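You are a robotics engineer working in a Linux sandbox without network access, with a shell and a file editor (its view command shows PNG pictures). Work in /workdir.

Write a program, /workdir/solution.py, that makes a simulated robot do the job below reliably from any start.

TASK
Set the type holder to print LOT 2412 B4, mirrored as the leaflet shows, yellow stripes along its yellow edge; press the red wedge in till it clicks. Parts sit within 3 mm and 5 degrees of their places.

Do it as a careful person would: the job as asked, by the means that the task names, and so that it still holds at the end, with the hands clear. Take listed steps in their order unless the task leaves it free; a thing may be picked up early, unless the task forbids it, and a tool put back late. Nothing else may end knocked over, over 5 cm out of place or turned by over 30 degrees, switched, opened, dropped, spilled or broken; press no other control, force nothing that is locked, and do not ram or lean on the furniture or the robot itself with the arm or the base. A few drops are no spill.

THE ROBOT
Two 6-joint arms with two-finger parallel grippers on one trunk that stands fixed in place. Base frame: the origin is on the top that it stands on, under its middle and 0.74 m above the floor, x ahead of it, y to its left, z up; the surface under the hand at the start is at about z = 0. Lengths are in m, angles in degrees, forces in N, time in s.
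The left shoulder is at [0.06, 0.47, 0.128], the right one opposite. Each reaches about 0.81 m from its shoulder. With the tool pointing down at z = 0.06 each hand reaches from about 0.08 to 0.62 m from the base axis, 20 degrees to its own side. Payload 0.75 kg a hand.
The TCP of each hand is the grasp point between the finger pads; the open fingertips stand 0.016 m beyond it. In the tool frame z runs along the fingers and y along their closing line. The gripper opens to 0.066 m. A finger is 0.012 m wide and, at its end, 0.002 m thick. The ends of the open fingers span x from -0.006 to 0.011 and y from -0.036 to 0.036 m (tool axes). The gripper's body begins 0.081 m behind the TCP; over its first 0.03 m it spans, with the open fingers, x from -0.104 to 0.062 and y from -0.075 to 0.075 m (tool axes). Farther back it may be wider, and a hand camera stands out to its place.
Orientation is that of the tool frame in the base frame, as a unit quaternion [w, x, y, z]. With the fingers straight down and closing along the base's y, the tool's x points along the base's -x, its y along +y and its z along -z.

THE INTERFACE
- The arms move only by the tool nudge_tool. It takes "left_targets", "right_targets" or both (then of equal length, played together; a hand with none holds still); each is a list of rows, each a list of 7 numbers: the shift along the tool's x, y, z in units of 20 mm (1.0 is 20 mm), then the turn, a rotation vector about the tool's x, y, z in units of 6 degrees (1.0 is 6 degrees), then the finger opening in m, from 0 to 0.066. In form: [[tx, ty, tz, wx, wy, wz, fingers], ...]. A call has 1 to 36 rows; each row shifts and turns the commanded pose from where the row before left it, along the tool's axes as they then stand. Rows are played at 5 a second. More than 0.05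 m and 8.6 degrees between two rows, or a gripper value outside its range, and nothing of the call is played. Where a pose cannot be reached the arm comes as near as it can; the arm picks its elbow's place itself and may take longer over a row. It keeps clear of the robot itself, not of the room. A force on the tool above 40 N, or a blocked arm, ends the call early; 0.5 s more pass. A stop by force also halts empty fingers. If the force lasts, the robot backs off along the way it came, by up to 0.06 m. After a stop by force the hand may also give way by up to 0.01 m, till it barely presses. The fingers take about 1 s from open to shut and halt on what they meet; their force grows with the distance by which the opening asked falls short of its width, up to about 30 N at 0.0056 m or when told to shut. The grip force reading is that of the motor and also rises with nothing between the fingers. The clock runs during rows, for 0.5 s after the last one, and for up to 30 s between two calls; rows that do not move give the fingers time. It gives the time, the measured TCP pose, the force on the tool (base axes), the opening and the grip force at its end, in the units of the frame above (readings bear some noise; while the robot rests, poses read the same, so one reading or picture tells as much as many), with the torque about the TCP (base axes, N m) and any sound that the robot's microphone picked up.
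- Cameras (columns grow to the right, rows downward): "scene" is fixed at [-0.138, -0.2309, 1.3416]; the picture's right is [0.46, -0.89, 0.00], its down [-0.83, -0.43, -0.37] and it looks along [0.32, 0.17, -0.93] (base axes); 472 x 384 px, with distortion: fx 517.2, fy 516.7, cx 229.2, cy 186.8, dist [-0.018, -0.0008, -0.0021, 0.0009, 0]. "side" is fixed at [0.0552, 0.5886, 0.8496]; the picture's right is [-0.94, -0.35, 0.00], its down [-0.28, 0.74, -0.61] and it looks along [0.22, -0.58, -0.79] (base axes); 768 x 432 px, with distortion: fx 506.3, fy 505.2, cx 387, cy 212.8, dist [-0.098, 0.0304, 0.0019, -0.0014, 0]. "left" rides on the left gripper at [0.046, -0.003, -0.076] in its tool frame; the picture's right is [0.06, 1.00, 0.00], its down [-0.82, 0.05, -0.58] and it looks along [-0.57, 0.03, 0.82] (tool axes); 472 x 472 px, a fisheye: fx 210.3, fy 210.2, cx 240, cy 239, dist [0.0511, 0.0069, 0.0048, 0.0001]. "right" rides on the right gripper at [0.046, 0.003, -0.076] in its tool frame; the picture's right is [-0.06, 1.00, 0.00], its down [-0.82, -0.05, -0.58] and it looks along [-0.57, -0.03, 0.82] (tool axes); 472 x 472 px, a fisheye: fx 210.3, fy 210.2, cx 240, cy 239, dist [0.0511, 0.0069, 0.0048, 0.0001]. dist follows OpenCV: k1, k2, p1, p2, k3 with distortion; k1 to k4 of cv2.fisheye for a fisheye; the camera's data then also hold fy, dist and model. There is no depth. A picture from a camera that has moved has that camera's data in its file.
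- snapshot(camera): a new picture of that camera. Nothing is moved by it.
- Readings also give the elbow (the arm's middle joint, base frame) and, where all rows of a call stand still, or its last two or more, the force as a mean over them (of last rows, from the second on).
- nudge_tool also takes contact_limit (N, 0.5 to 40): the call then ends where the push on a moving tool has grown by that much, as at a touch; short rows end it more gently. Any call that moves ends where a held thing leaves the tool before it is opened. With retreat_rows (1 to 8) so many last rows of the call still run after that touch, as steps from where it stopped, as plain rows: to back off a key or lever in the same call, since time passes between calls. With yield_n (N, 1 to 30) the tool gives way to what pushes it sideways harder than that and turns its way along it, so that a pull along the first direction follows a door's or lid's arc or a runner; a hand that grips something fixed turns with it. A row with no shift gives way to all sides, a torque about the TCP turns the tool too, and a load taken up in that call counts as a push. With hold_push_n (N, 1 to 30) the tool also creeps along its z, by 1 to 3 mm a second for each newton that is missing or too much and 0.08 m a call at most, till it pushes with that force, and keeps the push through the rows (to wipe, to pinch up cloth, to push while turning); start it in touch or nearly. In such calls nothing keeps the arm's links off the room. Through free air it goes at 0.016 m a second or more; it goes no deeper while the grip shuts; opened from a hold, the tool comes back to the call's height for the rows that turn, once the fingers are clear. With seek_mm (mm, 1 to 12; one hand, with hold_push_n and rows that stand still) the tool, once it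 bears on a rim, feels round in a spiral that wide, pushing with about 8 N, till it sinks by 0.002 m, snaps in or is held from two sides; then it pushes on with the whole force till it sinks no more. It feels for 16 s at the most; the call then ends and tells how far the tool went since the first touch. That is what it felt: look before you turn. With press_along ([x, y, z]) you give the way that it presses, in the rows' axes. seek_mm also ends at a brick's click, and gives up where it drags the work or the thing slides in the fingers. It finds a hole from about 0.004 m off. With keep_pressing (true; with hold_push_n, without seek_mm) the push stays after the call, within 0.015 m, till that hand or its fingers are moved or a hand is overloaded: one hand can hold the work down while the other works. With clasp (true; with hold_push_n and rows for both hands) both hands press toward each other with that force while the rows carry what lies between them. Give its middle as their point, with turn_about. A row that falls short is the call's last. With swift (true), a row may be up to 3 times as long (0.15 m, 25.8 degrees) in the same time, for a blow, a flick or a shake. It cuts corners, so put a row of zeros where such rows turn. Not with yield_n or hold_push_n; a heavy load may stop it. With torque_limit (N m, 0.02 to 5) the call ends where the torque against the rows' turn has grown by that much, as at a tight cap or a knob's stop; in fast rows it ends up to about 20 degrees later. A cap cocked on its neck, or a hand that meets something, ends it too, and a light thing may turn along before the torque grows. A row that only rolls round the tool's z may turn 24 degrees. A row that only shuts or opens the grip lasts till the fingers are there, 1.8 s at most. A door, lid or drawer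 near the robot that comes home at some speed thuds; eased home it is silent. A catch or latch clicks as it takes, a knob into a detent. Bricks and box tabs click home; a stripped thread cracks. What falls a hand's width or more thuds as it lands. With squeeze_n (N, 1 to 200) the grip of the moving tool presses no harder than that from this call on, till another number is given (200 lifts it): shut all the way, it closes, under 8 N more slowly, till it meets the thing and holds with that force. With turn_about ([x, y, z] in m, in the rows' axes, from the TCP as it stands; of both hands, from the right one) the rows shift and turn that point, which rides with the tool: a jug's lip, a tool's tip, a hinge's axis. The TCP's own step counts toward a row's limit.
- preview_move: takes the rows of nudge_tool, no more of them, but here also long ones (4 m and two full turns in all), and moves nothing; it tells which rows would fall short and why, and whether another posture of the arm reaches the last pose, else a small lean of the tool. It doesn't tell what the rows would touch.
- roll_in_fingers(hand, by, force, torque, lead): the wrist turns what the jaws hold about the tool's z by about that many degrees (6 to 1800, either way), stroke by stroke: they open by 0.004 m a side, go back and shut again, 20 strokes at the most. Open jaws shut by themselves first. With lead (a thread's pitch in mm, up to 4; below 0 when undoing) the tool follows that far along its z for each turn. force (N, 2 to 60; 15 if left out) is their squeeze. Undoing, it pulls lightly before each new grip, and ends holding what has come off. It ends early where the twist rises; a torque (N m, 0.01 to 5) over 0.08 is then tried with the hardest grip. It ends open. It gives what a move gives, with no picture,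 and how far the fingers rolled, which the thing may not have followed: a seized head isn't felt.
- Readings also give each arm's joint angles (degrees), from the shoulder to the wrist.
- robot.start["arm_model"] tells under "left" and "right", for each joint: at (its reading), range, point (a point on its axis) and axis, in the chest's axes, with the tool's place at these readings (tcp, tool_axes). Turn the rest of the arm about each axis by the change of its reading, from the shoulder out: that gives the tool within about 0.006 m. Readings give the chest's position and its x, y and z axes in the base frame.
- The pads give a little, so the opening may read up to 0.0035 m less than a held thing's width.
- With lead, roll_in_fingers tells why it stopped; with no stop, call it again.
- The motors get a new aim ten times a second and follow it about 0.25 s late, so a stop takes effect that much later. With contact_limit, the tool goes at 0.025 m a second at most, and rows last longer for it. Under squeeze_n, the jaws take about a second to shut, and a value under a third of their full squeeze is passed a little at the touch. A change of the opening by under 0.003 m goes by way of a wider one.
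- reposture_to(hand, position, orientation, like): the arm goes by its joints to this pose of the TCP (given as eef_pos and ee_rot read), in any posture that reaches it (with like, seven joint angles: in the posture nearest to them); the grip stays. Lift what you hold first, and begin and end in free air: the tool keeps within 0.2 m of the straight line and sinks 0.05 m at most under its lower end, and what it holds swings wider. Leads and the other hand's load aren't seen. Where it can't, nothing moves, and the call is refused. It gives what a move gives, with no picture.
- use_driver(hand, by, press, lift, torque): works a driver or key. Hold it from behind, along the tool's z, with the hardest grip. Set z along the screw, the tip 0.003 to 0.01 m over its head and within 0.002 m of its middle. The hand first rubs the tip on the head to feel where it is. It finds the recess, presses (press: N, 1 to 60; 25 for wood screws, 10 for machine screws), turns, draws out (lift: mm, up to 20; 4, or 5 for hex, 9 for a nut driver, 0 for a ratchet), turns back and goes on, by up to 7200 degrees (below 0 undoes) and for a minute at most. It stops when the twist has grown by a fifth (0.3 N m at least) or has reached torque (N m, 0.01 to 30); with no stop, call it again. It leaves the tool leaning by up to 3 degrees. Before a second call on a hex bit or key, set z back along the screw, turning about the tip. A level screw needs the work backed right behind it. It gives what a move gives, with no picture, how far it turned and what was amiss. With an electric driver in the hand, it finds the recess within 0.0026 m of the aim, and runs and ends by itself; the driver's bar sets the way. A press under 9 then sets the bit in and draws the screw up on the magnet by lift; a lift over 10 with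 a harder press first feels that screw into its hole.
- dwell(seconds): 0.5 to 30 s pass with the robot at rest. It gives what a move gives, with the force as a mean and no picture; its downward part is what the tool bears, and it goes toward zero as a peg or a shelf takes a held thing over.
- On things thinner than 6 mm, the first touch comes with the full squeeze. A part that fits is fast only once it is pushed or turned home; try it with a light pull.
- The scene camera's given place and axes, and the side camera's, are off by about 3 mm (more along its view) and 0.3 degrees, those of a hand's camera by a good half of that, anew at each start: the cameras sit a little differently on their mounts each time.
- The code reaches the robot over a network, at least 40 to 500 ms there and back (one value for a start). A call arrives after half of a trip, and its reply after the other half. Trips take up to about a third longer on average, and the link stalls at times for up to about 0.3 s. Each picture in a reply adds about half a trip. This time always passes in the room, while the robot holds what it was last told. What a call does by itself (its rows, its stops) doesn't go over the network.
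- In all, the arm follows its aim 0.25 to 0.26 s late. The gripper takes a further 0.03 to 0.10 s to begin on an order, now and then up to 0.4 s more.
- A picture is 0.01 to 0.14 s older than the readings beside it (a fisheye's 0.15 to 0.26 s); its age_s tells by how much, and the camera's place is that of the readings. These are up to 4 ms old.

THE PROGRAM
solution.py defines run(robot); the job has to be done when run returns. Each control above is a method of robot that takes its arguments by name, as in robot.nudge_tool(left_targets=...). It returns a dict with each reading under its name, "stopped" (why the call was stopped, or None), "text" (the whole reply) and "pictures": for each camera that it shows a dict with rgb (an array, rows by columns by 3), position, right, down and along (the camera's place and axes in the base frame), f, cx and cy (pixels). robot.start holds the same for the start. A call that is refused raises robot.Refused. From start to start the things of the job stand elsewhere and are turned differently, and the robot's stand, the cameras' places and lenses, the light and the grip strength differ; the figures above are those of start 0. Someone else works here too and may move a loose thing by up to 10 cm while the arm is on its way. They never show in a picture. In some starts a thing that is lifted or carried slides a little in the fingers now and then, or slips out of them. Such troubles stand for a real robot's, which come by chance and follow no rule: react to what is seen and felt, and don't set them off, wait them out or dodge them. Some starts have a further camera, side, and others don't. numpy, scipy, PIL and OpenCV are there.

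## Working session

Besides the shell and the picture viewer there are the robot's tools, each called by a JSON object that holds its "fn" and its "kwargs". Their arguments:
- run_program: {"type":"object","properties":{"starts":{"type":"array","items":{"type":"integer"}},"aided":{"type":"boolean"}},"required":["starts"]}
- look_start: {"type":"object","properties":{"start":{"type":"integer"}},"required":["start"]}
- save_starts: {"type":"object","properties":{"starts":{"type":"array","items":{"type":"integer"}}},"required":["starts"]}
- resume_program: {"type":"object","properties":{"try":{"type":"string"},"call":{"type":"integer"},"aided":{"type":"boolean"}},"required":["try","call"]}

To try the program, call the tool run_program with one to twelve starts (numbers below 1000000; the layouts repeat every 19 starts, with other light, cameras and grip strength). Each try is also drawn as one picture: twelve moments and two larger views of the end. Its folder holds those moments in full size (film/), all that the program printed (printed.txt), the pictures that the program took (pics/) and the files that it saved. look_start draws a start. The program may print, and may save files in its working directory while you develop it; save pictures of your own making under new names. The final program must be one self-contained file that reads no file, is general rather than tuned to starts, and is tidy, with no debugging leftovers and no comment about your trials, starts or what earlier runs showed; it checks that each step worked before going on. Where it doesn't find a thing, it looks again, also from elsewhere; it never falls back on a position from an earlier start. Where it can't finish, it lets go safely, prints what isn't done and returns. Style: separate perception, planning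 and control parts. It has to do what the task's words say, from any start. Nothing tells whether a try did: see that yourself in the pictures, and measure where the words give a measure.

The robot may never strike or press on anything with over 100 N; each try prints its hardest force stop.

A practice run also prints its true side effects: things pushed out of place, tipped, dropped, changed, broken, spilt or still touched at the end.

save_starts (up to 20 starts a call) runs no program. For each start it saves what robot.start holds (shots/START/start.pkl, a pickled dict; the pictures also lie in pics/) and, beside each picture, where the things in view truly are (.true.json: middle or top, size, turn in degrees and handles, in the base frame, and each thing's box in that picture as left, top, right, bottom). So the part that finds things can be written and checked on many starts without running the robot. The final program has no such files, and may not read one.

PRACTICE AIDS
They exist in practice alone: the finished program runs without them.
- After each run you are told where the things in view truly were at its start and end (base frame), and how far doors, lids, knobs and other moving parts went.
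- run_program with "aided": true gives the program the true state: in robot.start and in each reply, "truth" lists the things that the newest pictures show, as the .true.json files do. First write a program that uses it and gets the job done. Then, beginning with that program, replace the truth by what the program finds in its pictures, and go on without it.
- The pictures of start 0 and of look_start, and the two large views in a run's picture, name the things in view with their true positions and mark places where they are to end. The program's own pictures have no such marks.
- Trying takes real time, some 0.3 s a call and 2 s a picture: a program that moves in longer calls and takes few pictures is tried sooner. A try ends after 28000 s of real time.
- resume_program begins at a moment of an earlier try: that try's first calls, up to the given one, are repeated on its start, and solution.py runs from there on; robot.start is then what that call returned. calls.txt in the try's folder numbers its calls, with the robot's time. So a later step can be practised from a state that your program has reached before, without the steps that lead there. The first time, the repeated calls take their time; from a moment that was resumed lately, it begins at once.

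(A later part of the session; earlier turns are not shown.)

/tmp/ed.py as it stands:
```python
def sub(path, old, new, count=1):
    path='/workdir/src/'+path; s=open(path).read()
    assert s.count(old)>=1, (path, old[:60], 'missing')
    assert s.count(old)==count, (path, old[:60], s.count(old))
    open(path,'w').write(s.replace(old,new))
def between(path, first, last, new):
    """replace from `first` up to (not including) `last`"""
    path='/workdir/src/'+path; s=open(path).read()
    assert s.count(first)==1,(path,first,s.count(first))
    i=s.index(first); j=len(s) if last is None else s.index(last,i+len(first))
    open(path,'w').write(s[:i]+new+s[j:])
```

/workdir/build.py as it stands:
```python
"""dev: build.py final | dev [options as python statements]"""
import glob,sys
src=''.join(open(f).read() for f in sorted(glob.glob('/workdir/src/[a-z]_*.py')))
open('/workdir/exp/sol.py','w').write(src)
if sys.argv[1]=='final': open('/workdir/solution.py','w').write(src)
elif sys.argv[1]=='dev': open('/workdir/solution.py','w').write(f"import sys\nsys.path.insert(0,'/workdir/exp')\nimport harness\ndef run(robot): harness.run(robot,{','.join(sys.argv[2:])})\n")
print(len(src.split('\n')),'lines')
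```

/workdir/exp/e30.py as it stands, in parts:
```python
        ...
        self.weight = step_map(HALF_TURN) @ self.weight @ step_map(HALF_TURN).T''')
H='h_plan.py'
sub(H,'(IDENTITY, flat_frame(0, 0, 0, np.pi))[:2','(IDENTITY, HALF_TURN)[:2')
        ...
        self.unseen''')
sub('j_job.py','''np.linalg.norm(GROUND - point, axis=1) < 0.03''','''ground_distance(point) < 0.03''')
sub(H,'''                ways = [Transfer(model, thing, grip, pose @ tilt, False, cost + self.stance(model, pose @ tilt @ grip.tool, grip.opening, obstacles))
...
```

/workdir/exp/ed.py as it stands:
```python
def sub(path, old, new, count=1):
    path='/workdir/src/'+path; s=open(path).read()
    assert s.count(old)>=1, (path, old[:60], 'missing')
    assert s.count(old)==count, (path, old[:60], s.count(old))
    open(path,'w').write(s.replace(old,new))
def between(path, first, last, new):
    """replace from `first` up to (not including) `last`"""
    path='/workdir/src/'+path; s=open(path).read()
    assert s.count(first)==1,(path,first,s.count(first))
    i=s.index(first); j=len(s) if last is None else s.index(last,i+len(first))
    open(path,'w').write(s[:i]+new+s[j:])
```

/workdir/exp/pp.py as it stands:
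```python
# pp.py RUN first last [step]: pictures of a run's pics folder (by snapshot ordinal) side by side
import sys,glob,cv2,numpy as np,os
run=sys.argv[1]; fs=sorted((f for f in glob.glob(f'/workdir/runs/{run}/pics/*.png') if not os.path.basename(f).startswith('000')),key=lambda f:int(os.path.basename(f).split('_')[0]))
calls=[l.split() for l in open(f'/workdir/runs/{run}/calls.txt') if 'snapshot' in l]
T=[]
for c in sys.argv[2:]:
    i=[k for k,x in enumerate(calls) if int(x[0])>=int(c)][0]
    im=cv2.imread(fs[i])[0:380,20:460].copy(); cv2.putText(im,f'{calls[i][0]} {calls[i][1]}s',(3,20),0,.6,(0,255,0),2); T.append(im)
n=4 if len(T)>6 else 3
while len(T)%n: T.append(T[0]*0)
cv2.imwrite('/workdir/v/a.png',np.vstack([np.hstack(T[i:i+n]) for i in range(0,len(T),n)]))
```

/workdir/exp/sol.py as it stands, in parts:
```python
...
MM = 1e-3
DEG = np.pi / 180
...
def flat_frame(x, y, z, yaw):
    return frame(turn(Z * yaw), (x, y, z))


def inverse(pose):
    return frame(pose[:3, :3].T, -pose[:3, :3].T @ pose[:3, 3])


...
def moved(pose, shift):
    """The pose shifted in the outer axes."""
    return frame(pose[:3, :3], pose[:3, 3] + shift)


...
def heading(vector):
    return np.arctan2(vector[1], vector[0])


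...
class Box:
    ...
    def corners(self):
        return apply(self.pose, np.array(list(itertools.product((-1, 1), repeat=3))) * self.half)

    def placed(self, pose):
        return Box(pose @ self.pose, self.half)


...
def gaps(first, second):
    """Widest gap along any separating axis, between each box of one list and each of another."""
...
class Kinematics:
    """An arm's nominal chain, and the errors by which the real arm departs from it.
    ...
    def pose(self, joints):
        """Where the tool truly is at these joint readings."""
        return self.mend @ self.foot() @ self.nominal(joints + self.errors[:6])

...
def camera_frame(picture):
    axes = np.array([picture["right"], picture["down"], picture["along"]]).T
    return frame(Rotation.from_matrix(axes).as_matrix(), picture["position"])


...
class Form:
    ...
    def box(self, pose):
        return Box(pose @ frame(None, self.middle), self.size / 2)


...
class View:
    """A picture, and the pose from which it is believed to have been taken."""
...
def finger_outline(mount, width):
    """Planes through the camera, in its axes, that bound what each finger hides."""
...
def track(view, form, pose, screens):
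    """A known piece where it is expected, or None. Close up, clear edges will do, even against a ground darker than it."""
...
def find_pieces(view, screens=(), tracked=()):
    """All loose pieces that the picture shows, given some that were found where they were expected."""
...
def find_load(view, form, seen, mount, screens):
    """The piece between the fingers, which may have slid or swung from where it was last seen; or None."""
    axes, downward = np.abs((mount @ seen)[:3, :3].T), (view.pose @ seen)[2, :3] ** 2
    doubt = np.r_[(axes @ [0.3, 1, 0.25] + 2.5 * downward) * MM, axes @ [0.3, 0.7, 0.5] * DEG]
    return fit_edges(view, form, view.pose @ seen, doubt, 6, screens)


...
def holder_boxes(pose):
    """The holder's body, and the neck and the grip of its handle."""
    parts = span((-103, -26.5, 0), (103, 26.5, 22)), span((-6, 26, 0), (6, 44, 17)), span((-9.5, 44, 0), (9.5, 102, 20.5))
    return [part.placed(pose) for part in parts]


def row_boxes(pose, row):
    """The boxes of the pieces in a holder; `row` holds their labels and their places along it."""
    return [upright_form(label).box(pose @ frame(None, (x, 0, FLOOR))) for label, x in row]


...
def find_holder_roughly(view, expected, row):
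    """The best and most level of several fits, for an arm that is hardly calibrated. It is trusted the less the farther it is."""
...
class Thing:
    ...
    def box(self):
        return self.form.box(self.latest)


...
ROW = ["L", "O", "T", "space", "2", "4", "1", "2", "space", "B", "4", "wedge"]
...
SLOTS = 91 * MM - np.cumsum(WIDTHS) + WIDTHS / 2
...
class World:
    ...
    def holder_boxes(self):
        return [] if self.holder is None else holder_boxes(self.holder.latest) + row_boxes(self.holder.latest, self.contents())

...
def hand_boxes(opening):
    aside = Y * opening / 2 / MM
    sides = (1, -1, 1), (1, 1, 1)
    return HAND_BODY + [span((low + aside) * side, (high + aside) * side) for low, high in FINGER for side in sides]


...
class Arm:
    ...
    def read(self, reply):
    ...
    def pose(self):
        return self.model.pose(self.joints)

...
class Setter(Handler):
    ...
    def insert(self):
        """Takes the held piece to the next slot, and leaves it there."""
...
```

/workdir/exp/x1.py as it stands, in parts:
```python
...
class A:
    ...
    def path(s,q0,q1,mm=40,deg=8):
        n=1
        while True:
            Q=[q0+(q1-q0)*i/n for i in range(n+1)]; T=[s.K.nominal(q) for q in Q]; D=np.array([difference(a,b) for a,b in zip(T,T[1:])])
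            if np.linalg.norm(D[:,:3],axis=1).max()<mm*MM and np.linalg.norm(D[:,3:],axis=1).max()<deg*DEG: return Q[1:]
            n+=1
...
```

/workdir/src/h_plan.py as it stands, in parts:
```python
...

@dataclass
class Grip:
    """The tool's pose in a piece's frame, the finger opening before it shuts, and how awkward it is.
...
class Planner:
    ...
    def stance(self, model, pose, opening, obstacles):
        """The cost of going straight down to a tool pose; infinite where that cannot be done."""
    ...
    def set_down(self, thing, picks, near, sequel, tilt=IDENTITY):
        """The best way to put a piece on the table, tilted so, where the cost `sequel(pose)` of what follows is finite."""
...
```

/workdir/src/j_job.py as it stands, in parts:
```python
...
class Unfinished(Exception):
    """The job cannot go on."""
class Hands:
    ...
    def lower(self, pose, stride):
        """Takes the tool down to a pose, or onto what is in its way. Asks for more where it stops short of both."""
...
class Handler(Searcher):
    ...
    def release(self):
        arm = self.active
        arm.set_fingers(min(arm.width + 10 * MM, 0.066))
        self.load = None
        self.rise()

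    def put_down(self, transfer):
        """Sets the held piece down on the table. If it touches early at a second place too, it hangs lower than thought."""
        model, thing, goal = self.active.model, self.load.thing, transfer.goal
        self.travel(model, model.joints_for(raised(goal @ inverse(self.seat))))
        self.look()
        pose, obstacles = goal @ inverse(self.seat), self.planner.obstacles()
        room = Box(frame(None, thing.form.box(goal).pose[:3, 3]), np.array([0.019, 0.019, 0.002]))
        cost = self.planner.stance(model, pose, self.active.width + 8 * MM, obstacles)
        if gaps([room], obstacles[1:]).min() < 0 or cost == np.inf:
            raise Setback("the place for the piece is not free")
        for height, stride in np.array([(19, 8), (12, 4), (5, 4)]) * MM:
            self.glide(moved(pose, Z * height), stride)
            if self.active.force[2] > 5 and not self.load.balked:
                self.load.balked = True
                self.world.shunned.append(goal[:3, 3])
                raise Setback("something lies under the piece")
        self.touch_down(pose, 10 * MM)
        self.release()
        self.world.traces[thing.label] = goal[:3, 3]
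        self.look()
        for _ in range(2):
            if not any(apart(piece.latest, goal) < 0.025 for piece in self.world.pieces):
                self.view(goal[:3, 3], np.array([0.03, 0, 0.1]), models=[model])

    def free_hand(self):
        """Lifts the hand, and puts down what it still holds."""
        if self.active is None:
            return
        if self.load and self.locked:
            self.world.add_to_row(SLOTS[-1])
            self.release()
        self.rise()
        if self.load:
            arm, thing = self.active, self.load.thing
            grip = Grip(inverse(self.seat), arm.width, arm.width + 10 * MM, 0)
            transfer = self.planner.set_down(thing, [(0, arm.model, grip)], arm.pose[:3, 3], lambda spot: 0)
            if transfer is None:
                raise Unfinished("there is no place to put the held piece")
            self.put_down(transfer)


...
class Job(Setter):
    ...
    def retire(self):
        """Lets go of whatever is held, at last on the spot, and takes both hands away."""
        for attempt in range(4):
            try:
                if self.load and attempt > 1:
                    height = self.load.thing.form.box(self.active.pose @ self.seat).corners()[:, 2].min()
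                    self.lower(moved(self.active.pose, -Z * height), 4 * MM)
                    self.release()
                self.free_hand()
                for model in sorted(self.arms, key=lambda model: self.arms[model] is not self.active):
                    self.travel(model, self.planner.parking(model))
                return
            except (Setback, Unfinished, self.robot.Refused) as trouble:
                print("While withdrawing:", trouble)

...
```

View /workdir/runs/034_start1034/film.png

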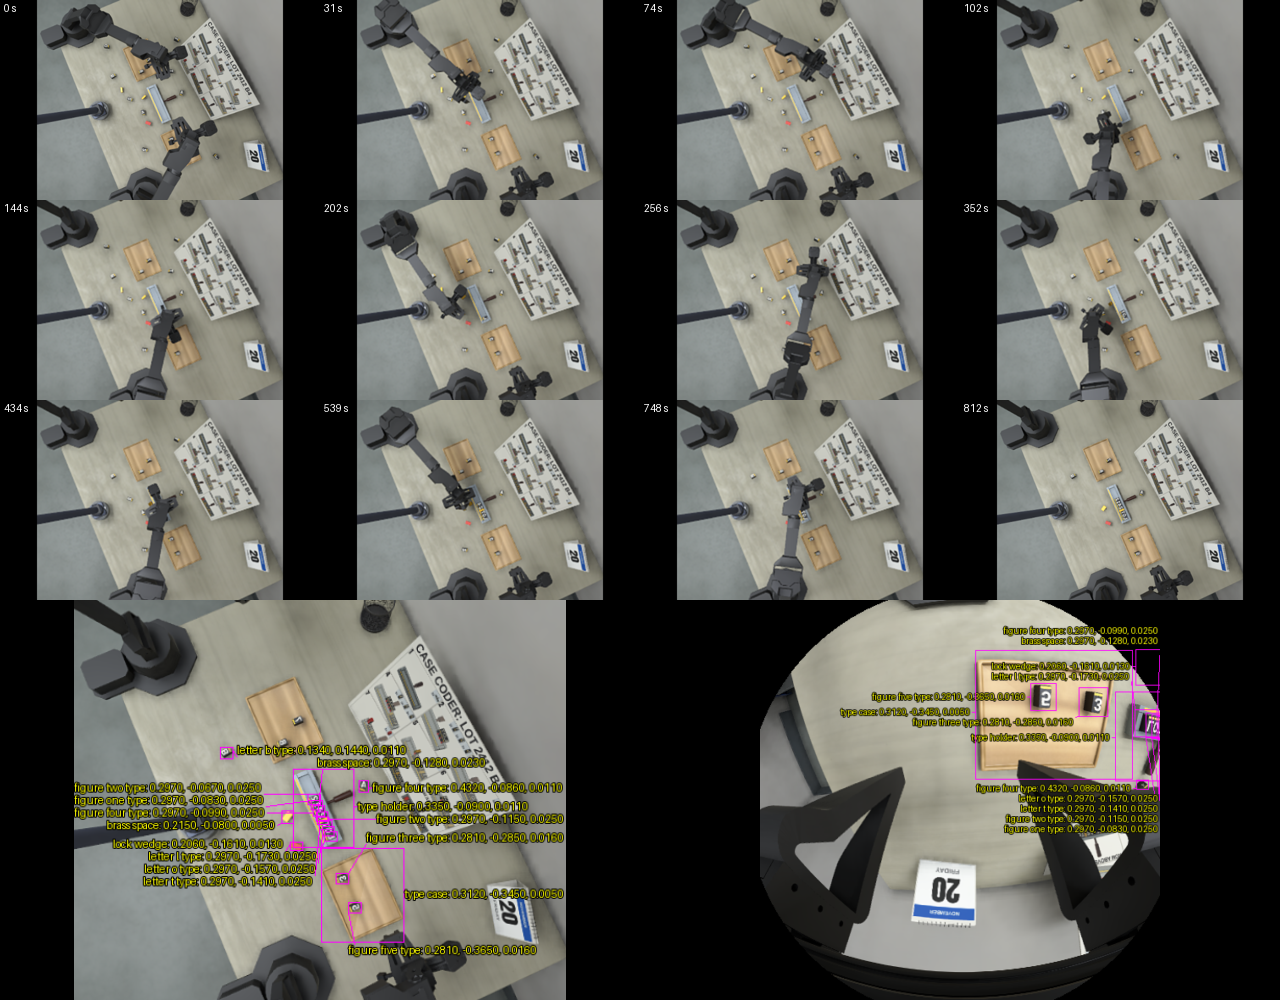

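```bash
cd /workdir; python3 exp/pp.py 034_start1034 418 422 424 445 456 462 465 562 566 569 573 453; for f in $(ls runs/034_start1034/pics/*.json | tail -9); do echo $f $(cut -c1-170 $f); done
```

```text
runs/034_start1034/pics/498_left.json {"position": [0.556, 0.3735, 0.2329], "right": [0.6112, -0.7914, 0.0116], "down": [-0.6596, -0.5012, 0.5602], "along": [-0.4375, -0.35, -0.8284], "f": 210.3, "cx": 240.0,
runs/034_start1034/pics/500_left.json {"position": [-0.0083, 0.144, 0.2333], "right": [0.118, -0.9925, 0.0314], "down": [-0.8136, -0.0785, 0.5761], "along": [-0.5693, -0.0936, -0.8168], "f": 210.3, "cx": 240.
runs/034_start1034/pics/503_right.json {"position": [0.3169, -0.2672, 0.2389], "right": [-0.9976, 0.0691, -0.0108], "down": [0.0535, 0.8524, 0.5202], "along": [0.0451, 0.5183, -0.854], "f": 210.3, "cx": 240.0,
runs/034_start1034/pics/509_right.json {"position": [0.2988, -0.0604, 0.1288], "right": [0.3034, -0.951, 0.0585], "down": [-0.7861, -0.2151, 0.5794], "along": [-0.5385, -0.2217, -0.8129], "f": 210.3, "cx": 240
runs/034_start1034/pics/513_right.json {"position": [0.2615, -0.0619, 0.2373], "right": [0.0825, 0.9945, -0.0645], "down": [0.8095, -0.029, 0.5864], "along": [0.5814, -0.1006, -0.8075], "f": 210.3, "cx": 240.0
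runs/034_start1034/pics/610_right.json {"position": [0.2759, -0.0765, 0.1335], "right": [0.0376, -0.9988, 0.0287], "down": [-0.9718, -0.0299, 0.2341], "along": [-0.2331, -0.0367, -0.9718], "f": 210.3, "cx": 24
runs/034_start1034/pics/614_right.json {"position": [0.2787, -0.0771, 0.1105], "right": [0.0854, -0.9958, 0.0328], "down": [-0.9673, -0.075, 0.2426], "along": [-0.239, -0.0525, -0.9696], "f": 210.3, "cx": 240.
runs/034_start1034/pics/617_right.json {"position": [0.2752, -0.0762, 0.1137], "right": [0.0793, -0.9965, 0.0267], "down": [-0.9693, -0.0708, 0.2352], "along": [-0.2325, -0.0445, -0.9715], "f": 210.3, "cx": 24
runs/034_start1034/pics/622_right.json {"position": [0.2295, -0.0859, 0.1743], "right": [0.4393, -0.8978, 0.0317], "down": [-0.8719, -0.4176, 0.2557], "along": [-0.2164, -0.14, -0.9663], "f": 210.3, "cx": 240.
```

View /workdir/v/a.png

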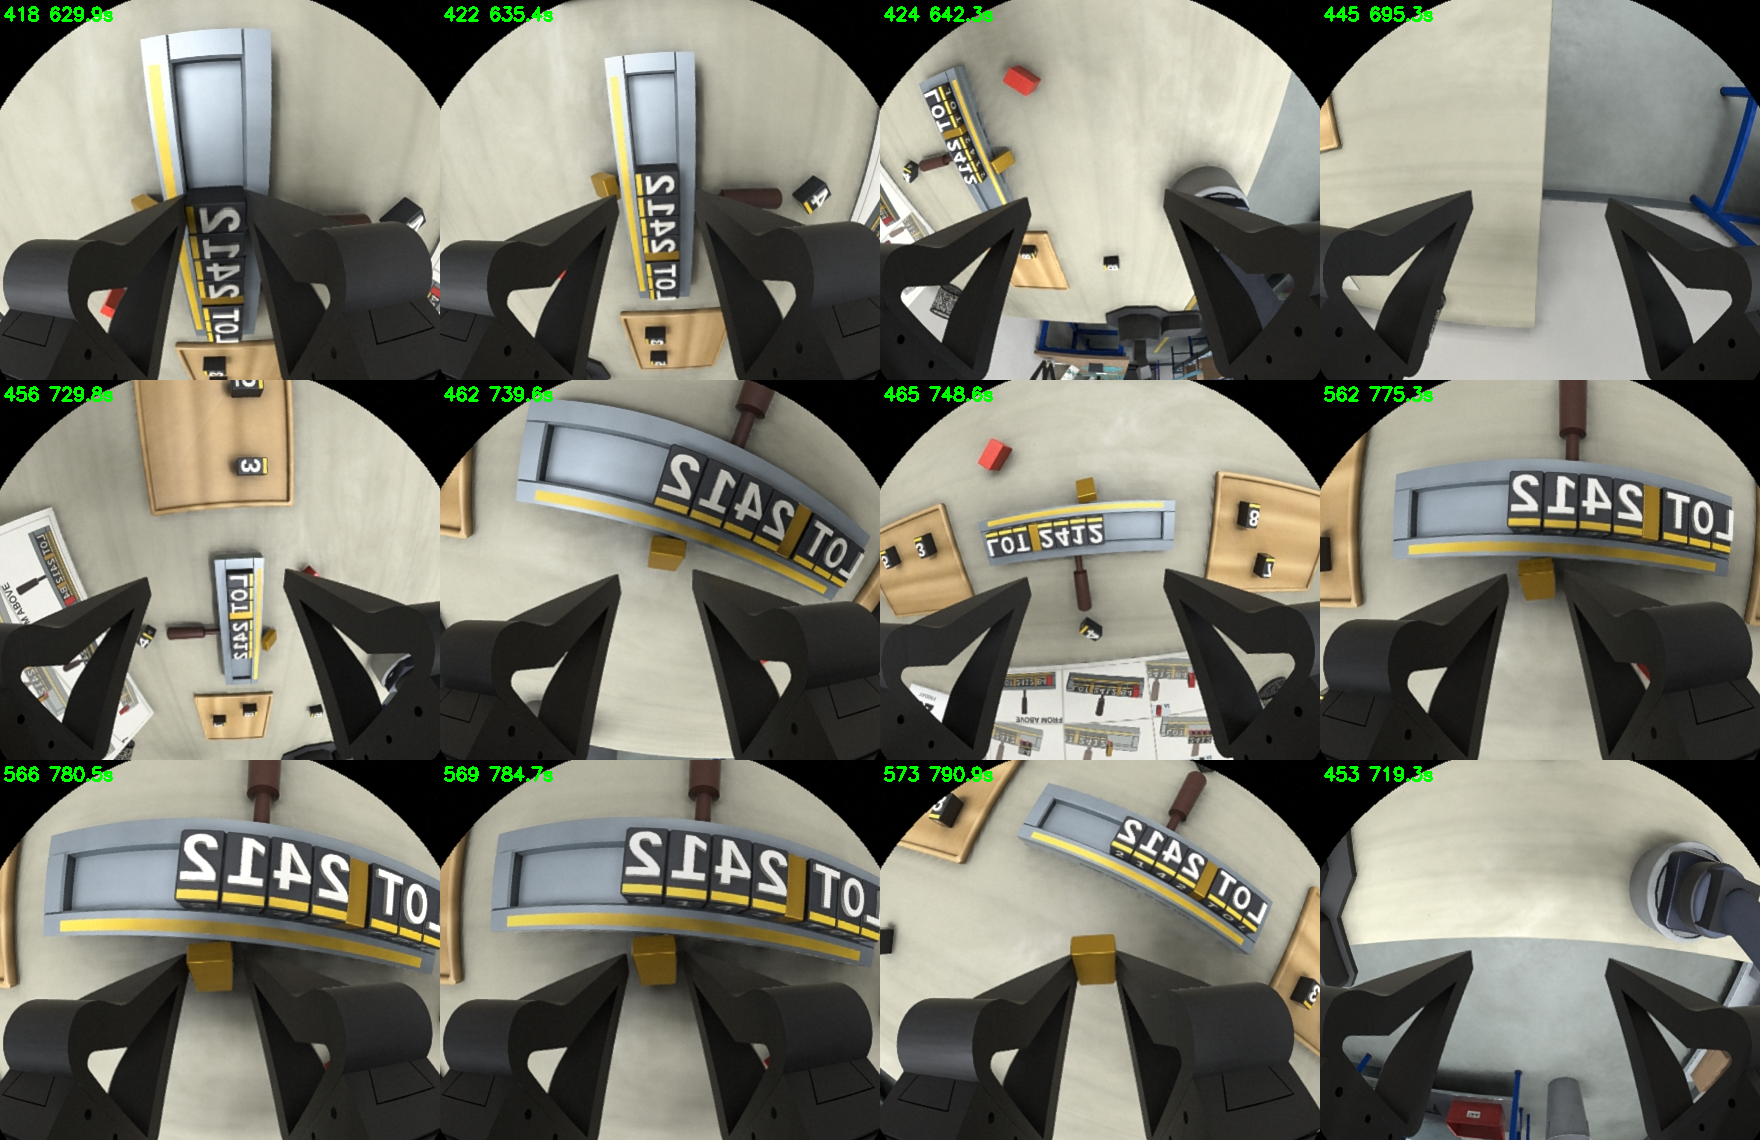

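```bash
cd /workdir; export OMP_NUM_THREADS=1; cat > exp/t54.py <<'E'
import sys,glob,json,os,pickle; sys.path.insert(0,'/workdir/exp')
import numpy as np,cv2, sol as S
from sol import *
np.set_printoptions(precision=1,suppress=True,linewidth=200)
run='034_start1034'; start=pickle.load(open('/workdir/exp/sv_030_start1024.pkl','rb'))[0]; mount=Kinematics(start,'right').mount
def load(n):
    f=f'/workdir/runs/{run}/pics/{n}_right.png'; p=json.load(open(f[:-3]+'json')); p['rgb']=cv2.imread(f)[...,::-1].copy(); return p
row=list(zip(ROW,SLOTS))[:8]; H=flat_frame(.297,-.09,0,-90*DEG); V={}; last=None
for n,w in (503,.066),(509,.042),(513,.066),(610,.03),(614,.03),(617,.03),(622,.017):
    p=load(n); v=View(p,camera_frame(p),(0.02,3.6*DEG)); v.fingers=finger_outline(mount,w)
    s=find_holder_roughly(v,H,row)
    if s is None: print(n,'no holder'); continue
    v.pose=H@inverse(s.pose)@v.pose; v.doubt=(1*MM,.3*DEG); V[n]=v; screens=holder_boxes(H)+row_boxes(H,row)
    if n<622:
        tr=last and track(v,last.form,last.pose,screens)
        for x in find_pieces(v,screens,[tr] if tr else []):
            if x.form.kind=='space': last=x; print(n,x.form.rest,x.pose[:3,3]/MM,round(heading(x.pose[:3,0])/DEG),'tilt %.0f merit %.2f'%(np.arccos(x.pose[2,2])/DEG,x.merit))
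P=flat_frame(*last.pose[:3,3],heading(last.pose[:3,0])); seen=inverse(V[617].pose)@P
def low(seen): 
    tool=inverse(mount@seen); return min(b.placed(tool).corners()[:,2].min() for b in hand_boxes(.025))/MM,np.arccos(-tool[2,2])/DEG
print('as gripped: lowest finger, lean',low(seen))
v=V[622]; s=find_load(v,last.form,seen,mount,holder_boxes(H)[:1]); print('refit',s and (low(inverse(v.pose)@s.pose),s.support))
E
python3 exp/t54.py
```

```text
503 upright [257.2 -69.7   0.4] 155 tilt 0 merit 0.76
513 side [260.2 -74.    1.3] 95 tilt 0 merit 0.83
610 side [261.2 -73.    3.6] 99 tilt 0 merit 0.66
614 side [262.3 -72.7   7.5] 97 tilt 0 merit 0.71
617 side [262.  -72.8   9.1] 98 tilt 0 merit 0.71
as gripped: lowest finger, lean (np.float64(-1.295658923657528), np.float64(20.387447504379505))
refit ((np.float64(-2.6550289609581537), np.float64(20.50652267304368)), np.float64(0.42506289884851567))
```

```bash
cd /workdir; export OMP_NUM_THREADS=1; python3 - <<'E'
import sys; sys.path.insert(0,'/workdir/exp')
from ed import *
sub('h_plan.py','''@dataclass
class Grip:''','''def off_table(pose, opening):
    """The tool pose, lifted as far as keeps the fingers off the table."""
    return moved(pose, Z * max(1.5 * MM - min(box.placed(pose).corners()[:, 2].min() for box in hand_boxes(opening)), 0))


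@dataclass
class Grip:''')
sub('j_job.py','''        pose, obstacles = goal @ inverse(self.seat), self.planner.obstacles()
''','''        opening = self.active.width + 8 * MM
        pose, obstacles = off_table(goal @ inverse(self.seat), opening), self.planner.obstacles()
''')
sub('j_job.py','''        cost = self.planner.stance(model, pose, self.active.width + 8 * MM, obstacles)
        if gaps([room], obstacles[1:]).min() < 0 or cost == np.inf:
''','''        if gaps([room], obstacles[1:]).min() < 0 or self.planner.stance(model, pose, opening, obstacles) == np.inf:
''')
sub('j_job.py','''            arm, thing = self.active, self.load.thing
            grip = Grip(inverse(self.seat), arm.width, arm.width + 10 * MM, 0)
            transfer = self.planner.set_down(thing, [(0, arm.model, grip)], arm.pose[:3, 3], lambda spot: 0)
            if transfer is None:
                raise Unfinished("there is no place to put the held piece")
            self.put_down(transfer)
''','''            arm, opening = self.active, self.active.width + 10 * MM
            grip = Grip(off_table(inverse(self.seat), opening), arm.width, opening, 0)
            transfer = self.planner.set_down(self.load.thing, [(0, arm.model, grip)], arm.pose[:3, 3], lambda spot: 0)
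            if transfer is None:
                self.let_down()
            else:
                self.put_down(transfer)
''')
sub('j_job.py','''    def free_hand(self):''','''    def let_down(self):
        """Lowers the held piece onto whatever is under it, and lets go."""
        thing, arm = self.load.thing, self.active
        height = thing.form.box(arm.pose @ self.seat).corners()[:, 2].min()
        self.lower(off_table(moved(arm.pose, -Z * height), arm.width), 4 * MM)
        self.world.traces[thing.label], self.world.unchecked = arm.pose[:3, 3], 0
        self.release()

    def free_hand(self):''')
sub('j_job.py','''                    height = self.load.thing.form.box(self.active.pose @ self.seat).corners()[:, 2].min()
                    self.lower(moved(self.active.pose, -Z * height), 4 * MM)
                    self.release()
''','''                    self.let_down()
''')
E
python3 build.py none
python3 - <<'E'
import re,glob
for run in sorted(glob.glob('/workdir/runs/0[23][49]_start10*')):
    L=[l.split() for l in open(run+'/calls.txt')]; s=''.join({'nudge_tool':'N','snapshot':'S'}.get(l[3],'P') for l in L)
    two=[L[m.end()-1][0] for m in re.finditer('SNNNSNNS',s)]; three=[L[m.end()-1][0] for m in re.finditer('SNNNSNNSNNS',s)]
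    print(run[-13:],two,three,'GET' if 'get round' in open(run+'/printed.txt').read() else '')
E
```

```text
2477 lines
024_start1007 ['180', '259'] [] 
024_start1008 ['61', '240'] [] 
024_start1009 ['179', '224', '321'] [] 
024_start1010 ['148', '307', '464'] [] 
024_start1011 ['93', '225', '341', '355'] ['96', '344'] GET
024_start1012 ['146', '197', '231'] ['234'] 
024_start1013 ['444'] [] 
024_start1014 ['402'] [] 
024_start1015 ['256', '271', '310', '404', '620', '845'] [] 
024_start1016 ['70', '340', '435', '447', '523'] ['73', '343', '526'] GET
024_start1017 ['172', '182', '248'] ['175'] 
024_start1018 ['49', '81', '91'] ['52', '84'] GET
029_start1019 ['538', '689'] ['541'] 
029_start1020 [] [] 
029_start1021 ['469'] [] 
029_start1022 ['71', '263', '344'] ['266'] 
029_start1023 ['168'] [] 
029_start1024 ['208', '480'] ['211'] 
029_start1025 ['126', '211'] ['214'] GET
029_start1026 ['312'] [] 
029_start1027 ['393'] ['396'] 
029_start1028 [] [] 
029_start1029 [] [] 
029_start1030 ['180'] [] 
034_start1031 ['232'] [] 
034_start1032 ['174', '238', '420', '435'] ['241'] GET
034_start1033 ['262', '288', '364', '398'] ['291'] 
034_start1034 ['176', '325', '569'] [] 
034_start1035 ['365', '396'] ['399'] GET
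034_start1036 ['73', '181'] [] 
034_start1037 ['50', '83'] ['53', '86'] GET
034_start1038 [] [] 
034_start1039 ['350'] [] 
034_start1040 ['171', '251', '454', '494'] ['174'] 
034_start1041 ['71', '336'] [] 
034_start1042 ['105', '221'] [] 
```

```bash
cd /workdir; python3 exp/pp.py 034_start1034 130 150 165 173 180 185 190 200 215 240 280 320; python3 -c "
import cv2; im=cv2.imread('v/a.png'); cv2.imwrite('v/a.png',cv2.resize(im,None,fx=.7,fy=.7,interpolation=cv2.INTER_AREA))"; sed -n 140,200p runs/034_start1034/calls.txt | awk '{printf "%s%s ",$1,substr($4,1,1)}'
```

```text
140n 141n 142n 143s 144n 145n 146n 147n 148s 149n 150n 151s 152n 153n 154n 155s 156n 157n 158n 159s 160n 161n 162n 163s 164n 165n 166n 167n 168n 169s 170n 171n 172n 173s 174n 175n 176s 177n 178n 179n 180s 181n 182n 183n 184s 185n 186s 187p 188p 189p 190p 191p 192p 193p 194p 195p 196p 197p 198p 199p 200p 
```

View /workdir/v/a.png

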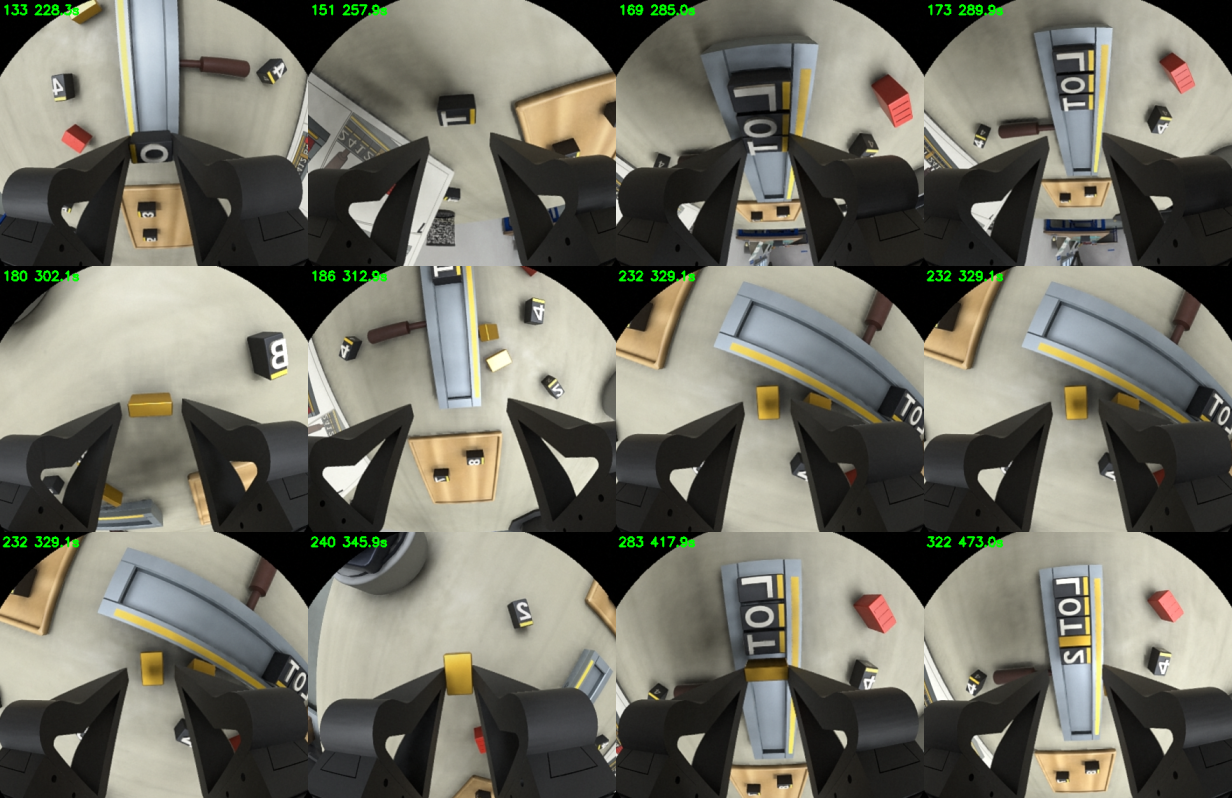

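{"fn": "save_starts", "kwargs": {"starts": [1034]}}

```text
shots/1034: start.pkl, pics/000_scene.true.json, pics/000_right.true.json, pics/000_left.true.json, pics/000_side.true.json
```

```bash
cd /workdir && ls && cmp solution.py exp/final_034.py && echo same && diff -r src src_bak8; cat exp/p1024.py; cat build.py
```

```text
build.py
exp
mont.py
pics
runs
shots
solution.py
src
src_bak1
src_bak2
src_bak3
src_bak4
src_bak5
src_bak6
src_bak7
src_bak8
start0
up.py
v
same
diff -r src/h_plan.py src_bak8/h_plan.py
29,33d28
< def off_table(pose, opening):
<     """The tool pose, lifted as far as keeps the fingers off the table."""
<     return moved(pose, Z * max(1.5 * MM - min(box.placed(pose).corners()[:, 2].min() for box in hand_boxes(opening)), 0))
< 
< 
diff -r src/j_job.py src_bak8/j_job.py
293,294c293
<         opening = self.active.width + 8 * MM
<         pose, obstacles = off_table(goal @ inverse(self.seat), opening), self.planner.obstacles()
---
>         pose, obstacles = goal @ inverse(self.seat), self.planner.obstacles()
296c295,296
<         if gaps([room], obstacles[1:]).min() < 0 or self.planner.stance(model, pose, opening, obstacles) == np.inf:
---
>         cost = self.planner.stance(model, pose, self.active.width + 8 * MM, obstacles)
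>         if gaps([room], obstacles[1:]).min() < 0 or cost == np.inf:
312,319d311
<     def let_down(self):
<         """Lowers the held piece onto whatever is under it, and lets go."""
<         thing, arm = self.load.thing, self.active
<         height = thing.form.box(arm.pose @ self.seat).corners()[:, 2].min()
<         self.lower(off_table(moved(arm.pose, -Z * height), arm.width), 4 * MM)
<         self.world.traces[thing.label], self.world.unchecked = arm.pose[:3, 3], 0
<         self.release()
< 
329,331c321,323
<             arm, opening = self.active, self.active.width + 10 * MM
<             grip = Grip(off_table(inverse(self.seat), opening), arm.width, opening, 0)
<             transfer = self.planner.set_down(self.load.thing, [(0, arm.model, grip)], arm.pose[:3, 3], lambda spot: 0)
---
>             arm, thing = self.active, self.load.thing
>             grip = Grip(inverse(self.seat), arm.width, arm.width + 10 * MM, 0)
>             transfer = self.planner.set_down(thing, [(0, arm.model, grip)], arm.pose[:3, 3], lambda spot: 0)
333,335c325,326
<                 self.let_down()
<             else:
<                 self.put_down(transfer)
---
>                 raise Unfinished("there is no place to put the held piece")
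>             self.put_down(transfer)
559c550,552
<                     self.let_down()
---
>                     height = self.load.thing.form.box(self.active.pose @ self.seat).corners()[:, 2].min()
>                     self.lower(moved(self.active.pose, -Z * height), 4 * MM)
>                     self.release()
# dev patch: carries a checkpoint of the dev run over to the unaided run of the same start
_up=upgrade
def upgrade(job):
    _up(job); w=job.world
    for a in job.arms.values():
        a.read(R.start); a.command=a.joints+a.bias; a.way=np.zeros(6); a.opening=float(min(a.width,.066)); a.model.mend=S.IDENTITY
    job.active=min(job.arms.values(),key=lambda a:np.linalg.norm(a.pose[:3,3]-w.holder.latest[:3,3]))
    w.pieces=[]; w.unseen[:]=1; w.traces={'space':np.array([.239,-.015,0])}; w.views=[]
    say('carried over',job.active.hand,where(w.holder.latest),len(w.row))
wrap(S.Planner,'drag',None,lambda p,r,t:say('drag plan',name(t),where(t.latest),r and (r[0],r[3]/MM,np.arccos(-r[2][2,2])/DEG),f'cpu {time.process_time():.0f}'))
"""dev: build.py final | dev [options as python statements]"""
import glob,sys
src=''.join(open(f).read() for f in sorted(glob.glob('/workdir/src/[a-z]_*.py')))
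open('/workdir/exp/sol.py','w').write(src)
if sys.argv[1]=='final': open('/workdir/solution.py','w').write(src)
elif sys.argv[1]=='dev': open('/workdir/solution.py','w').write(f"import sys\nsys.path.insert(0,'/workdir/exp')\nimport harness\ndef run(robot): harness.run(robot,{','.join(sys.argv[2:])})\n")
print(len(src.split('\n')),'lines')
```

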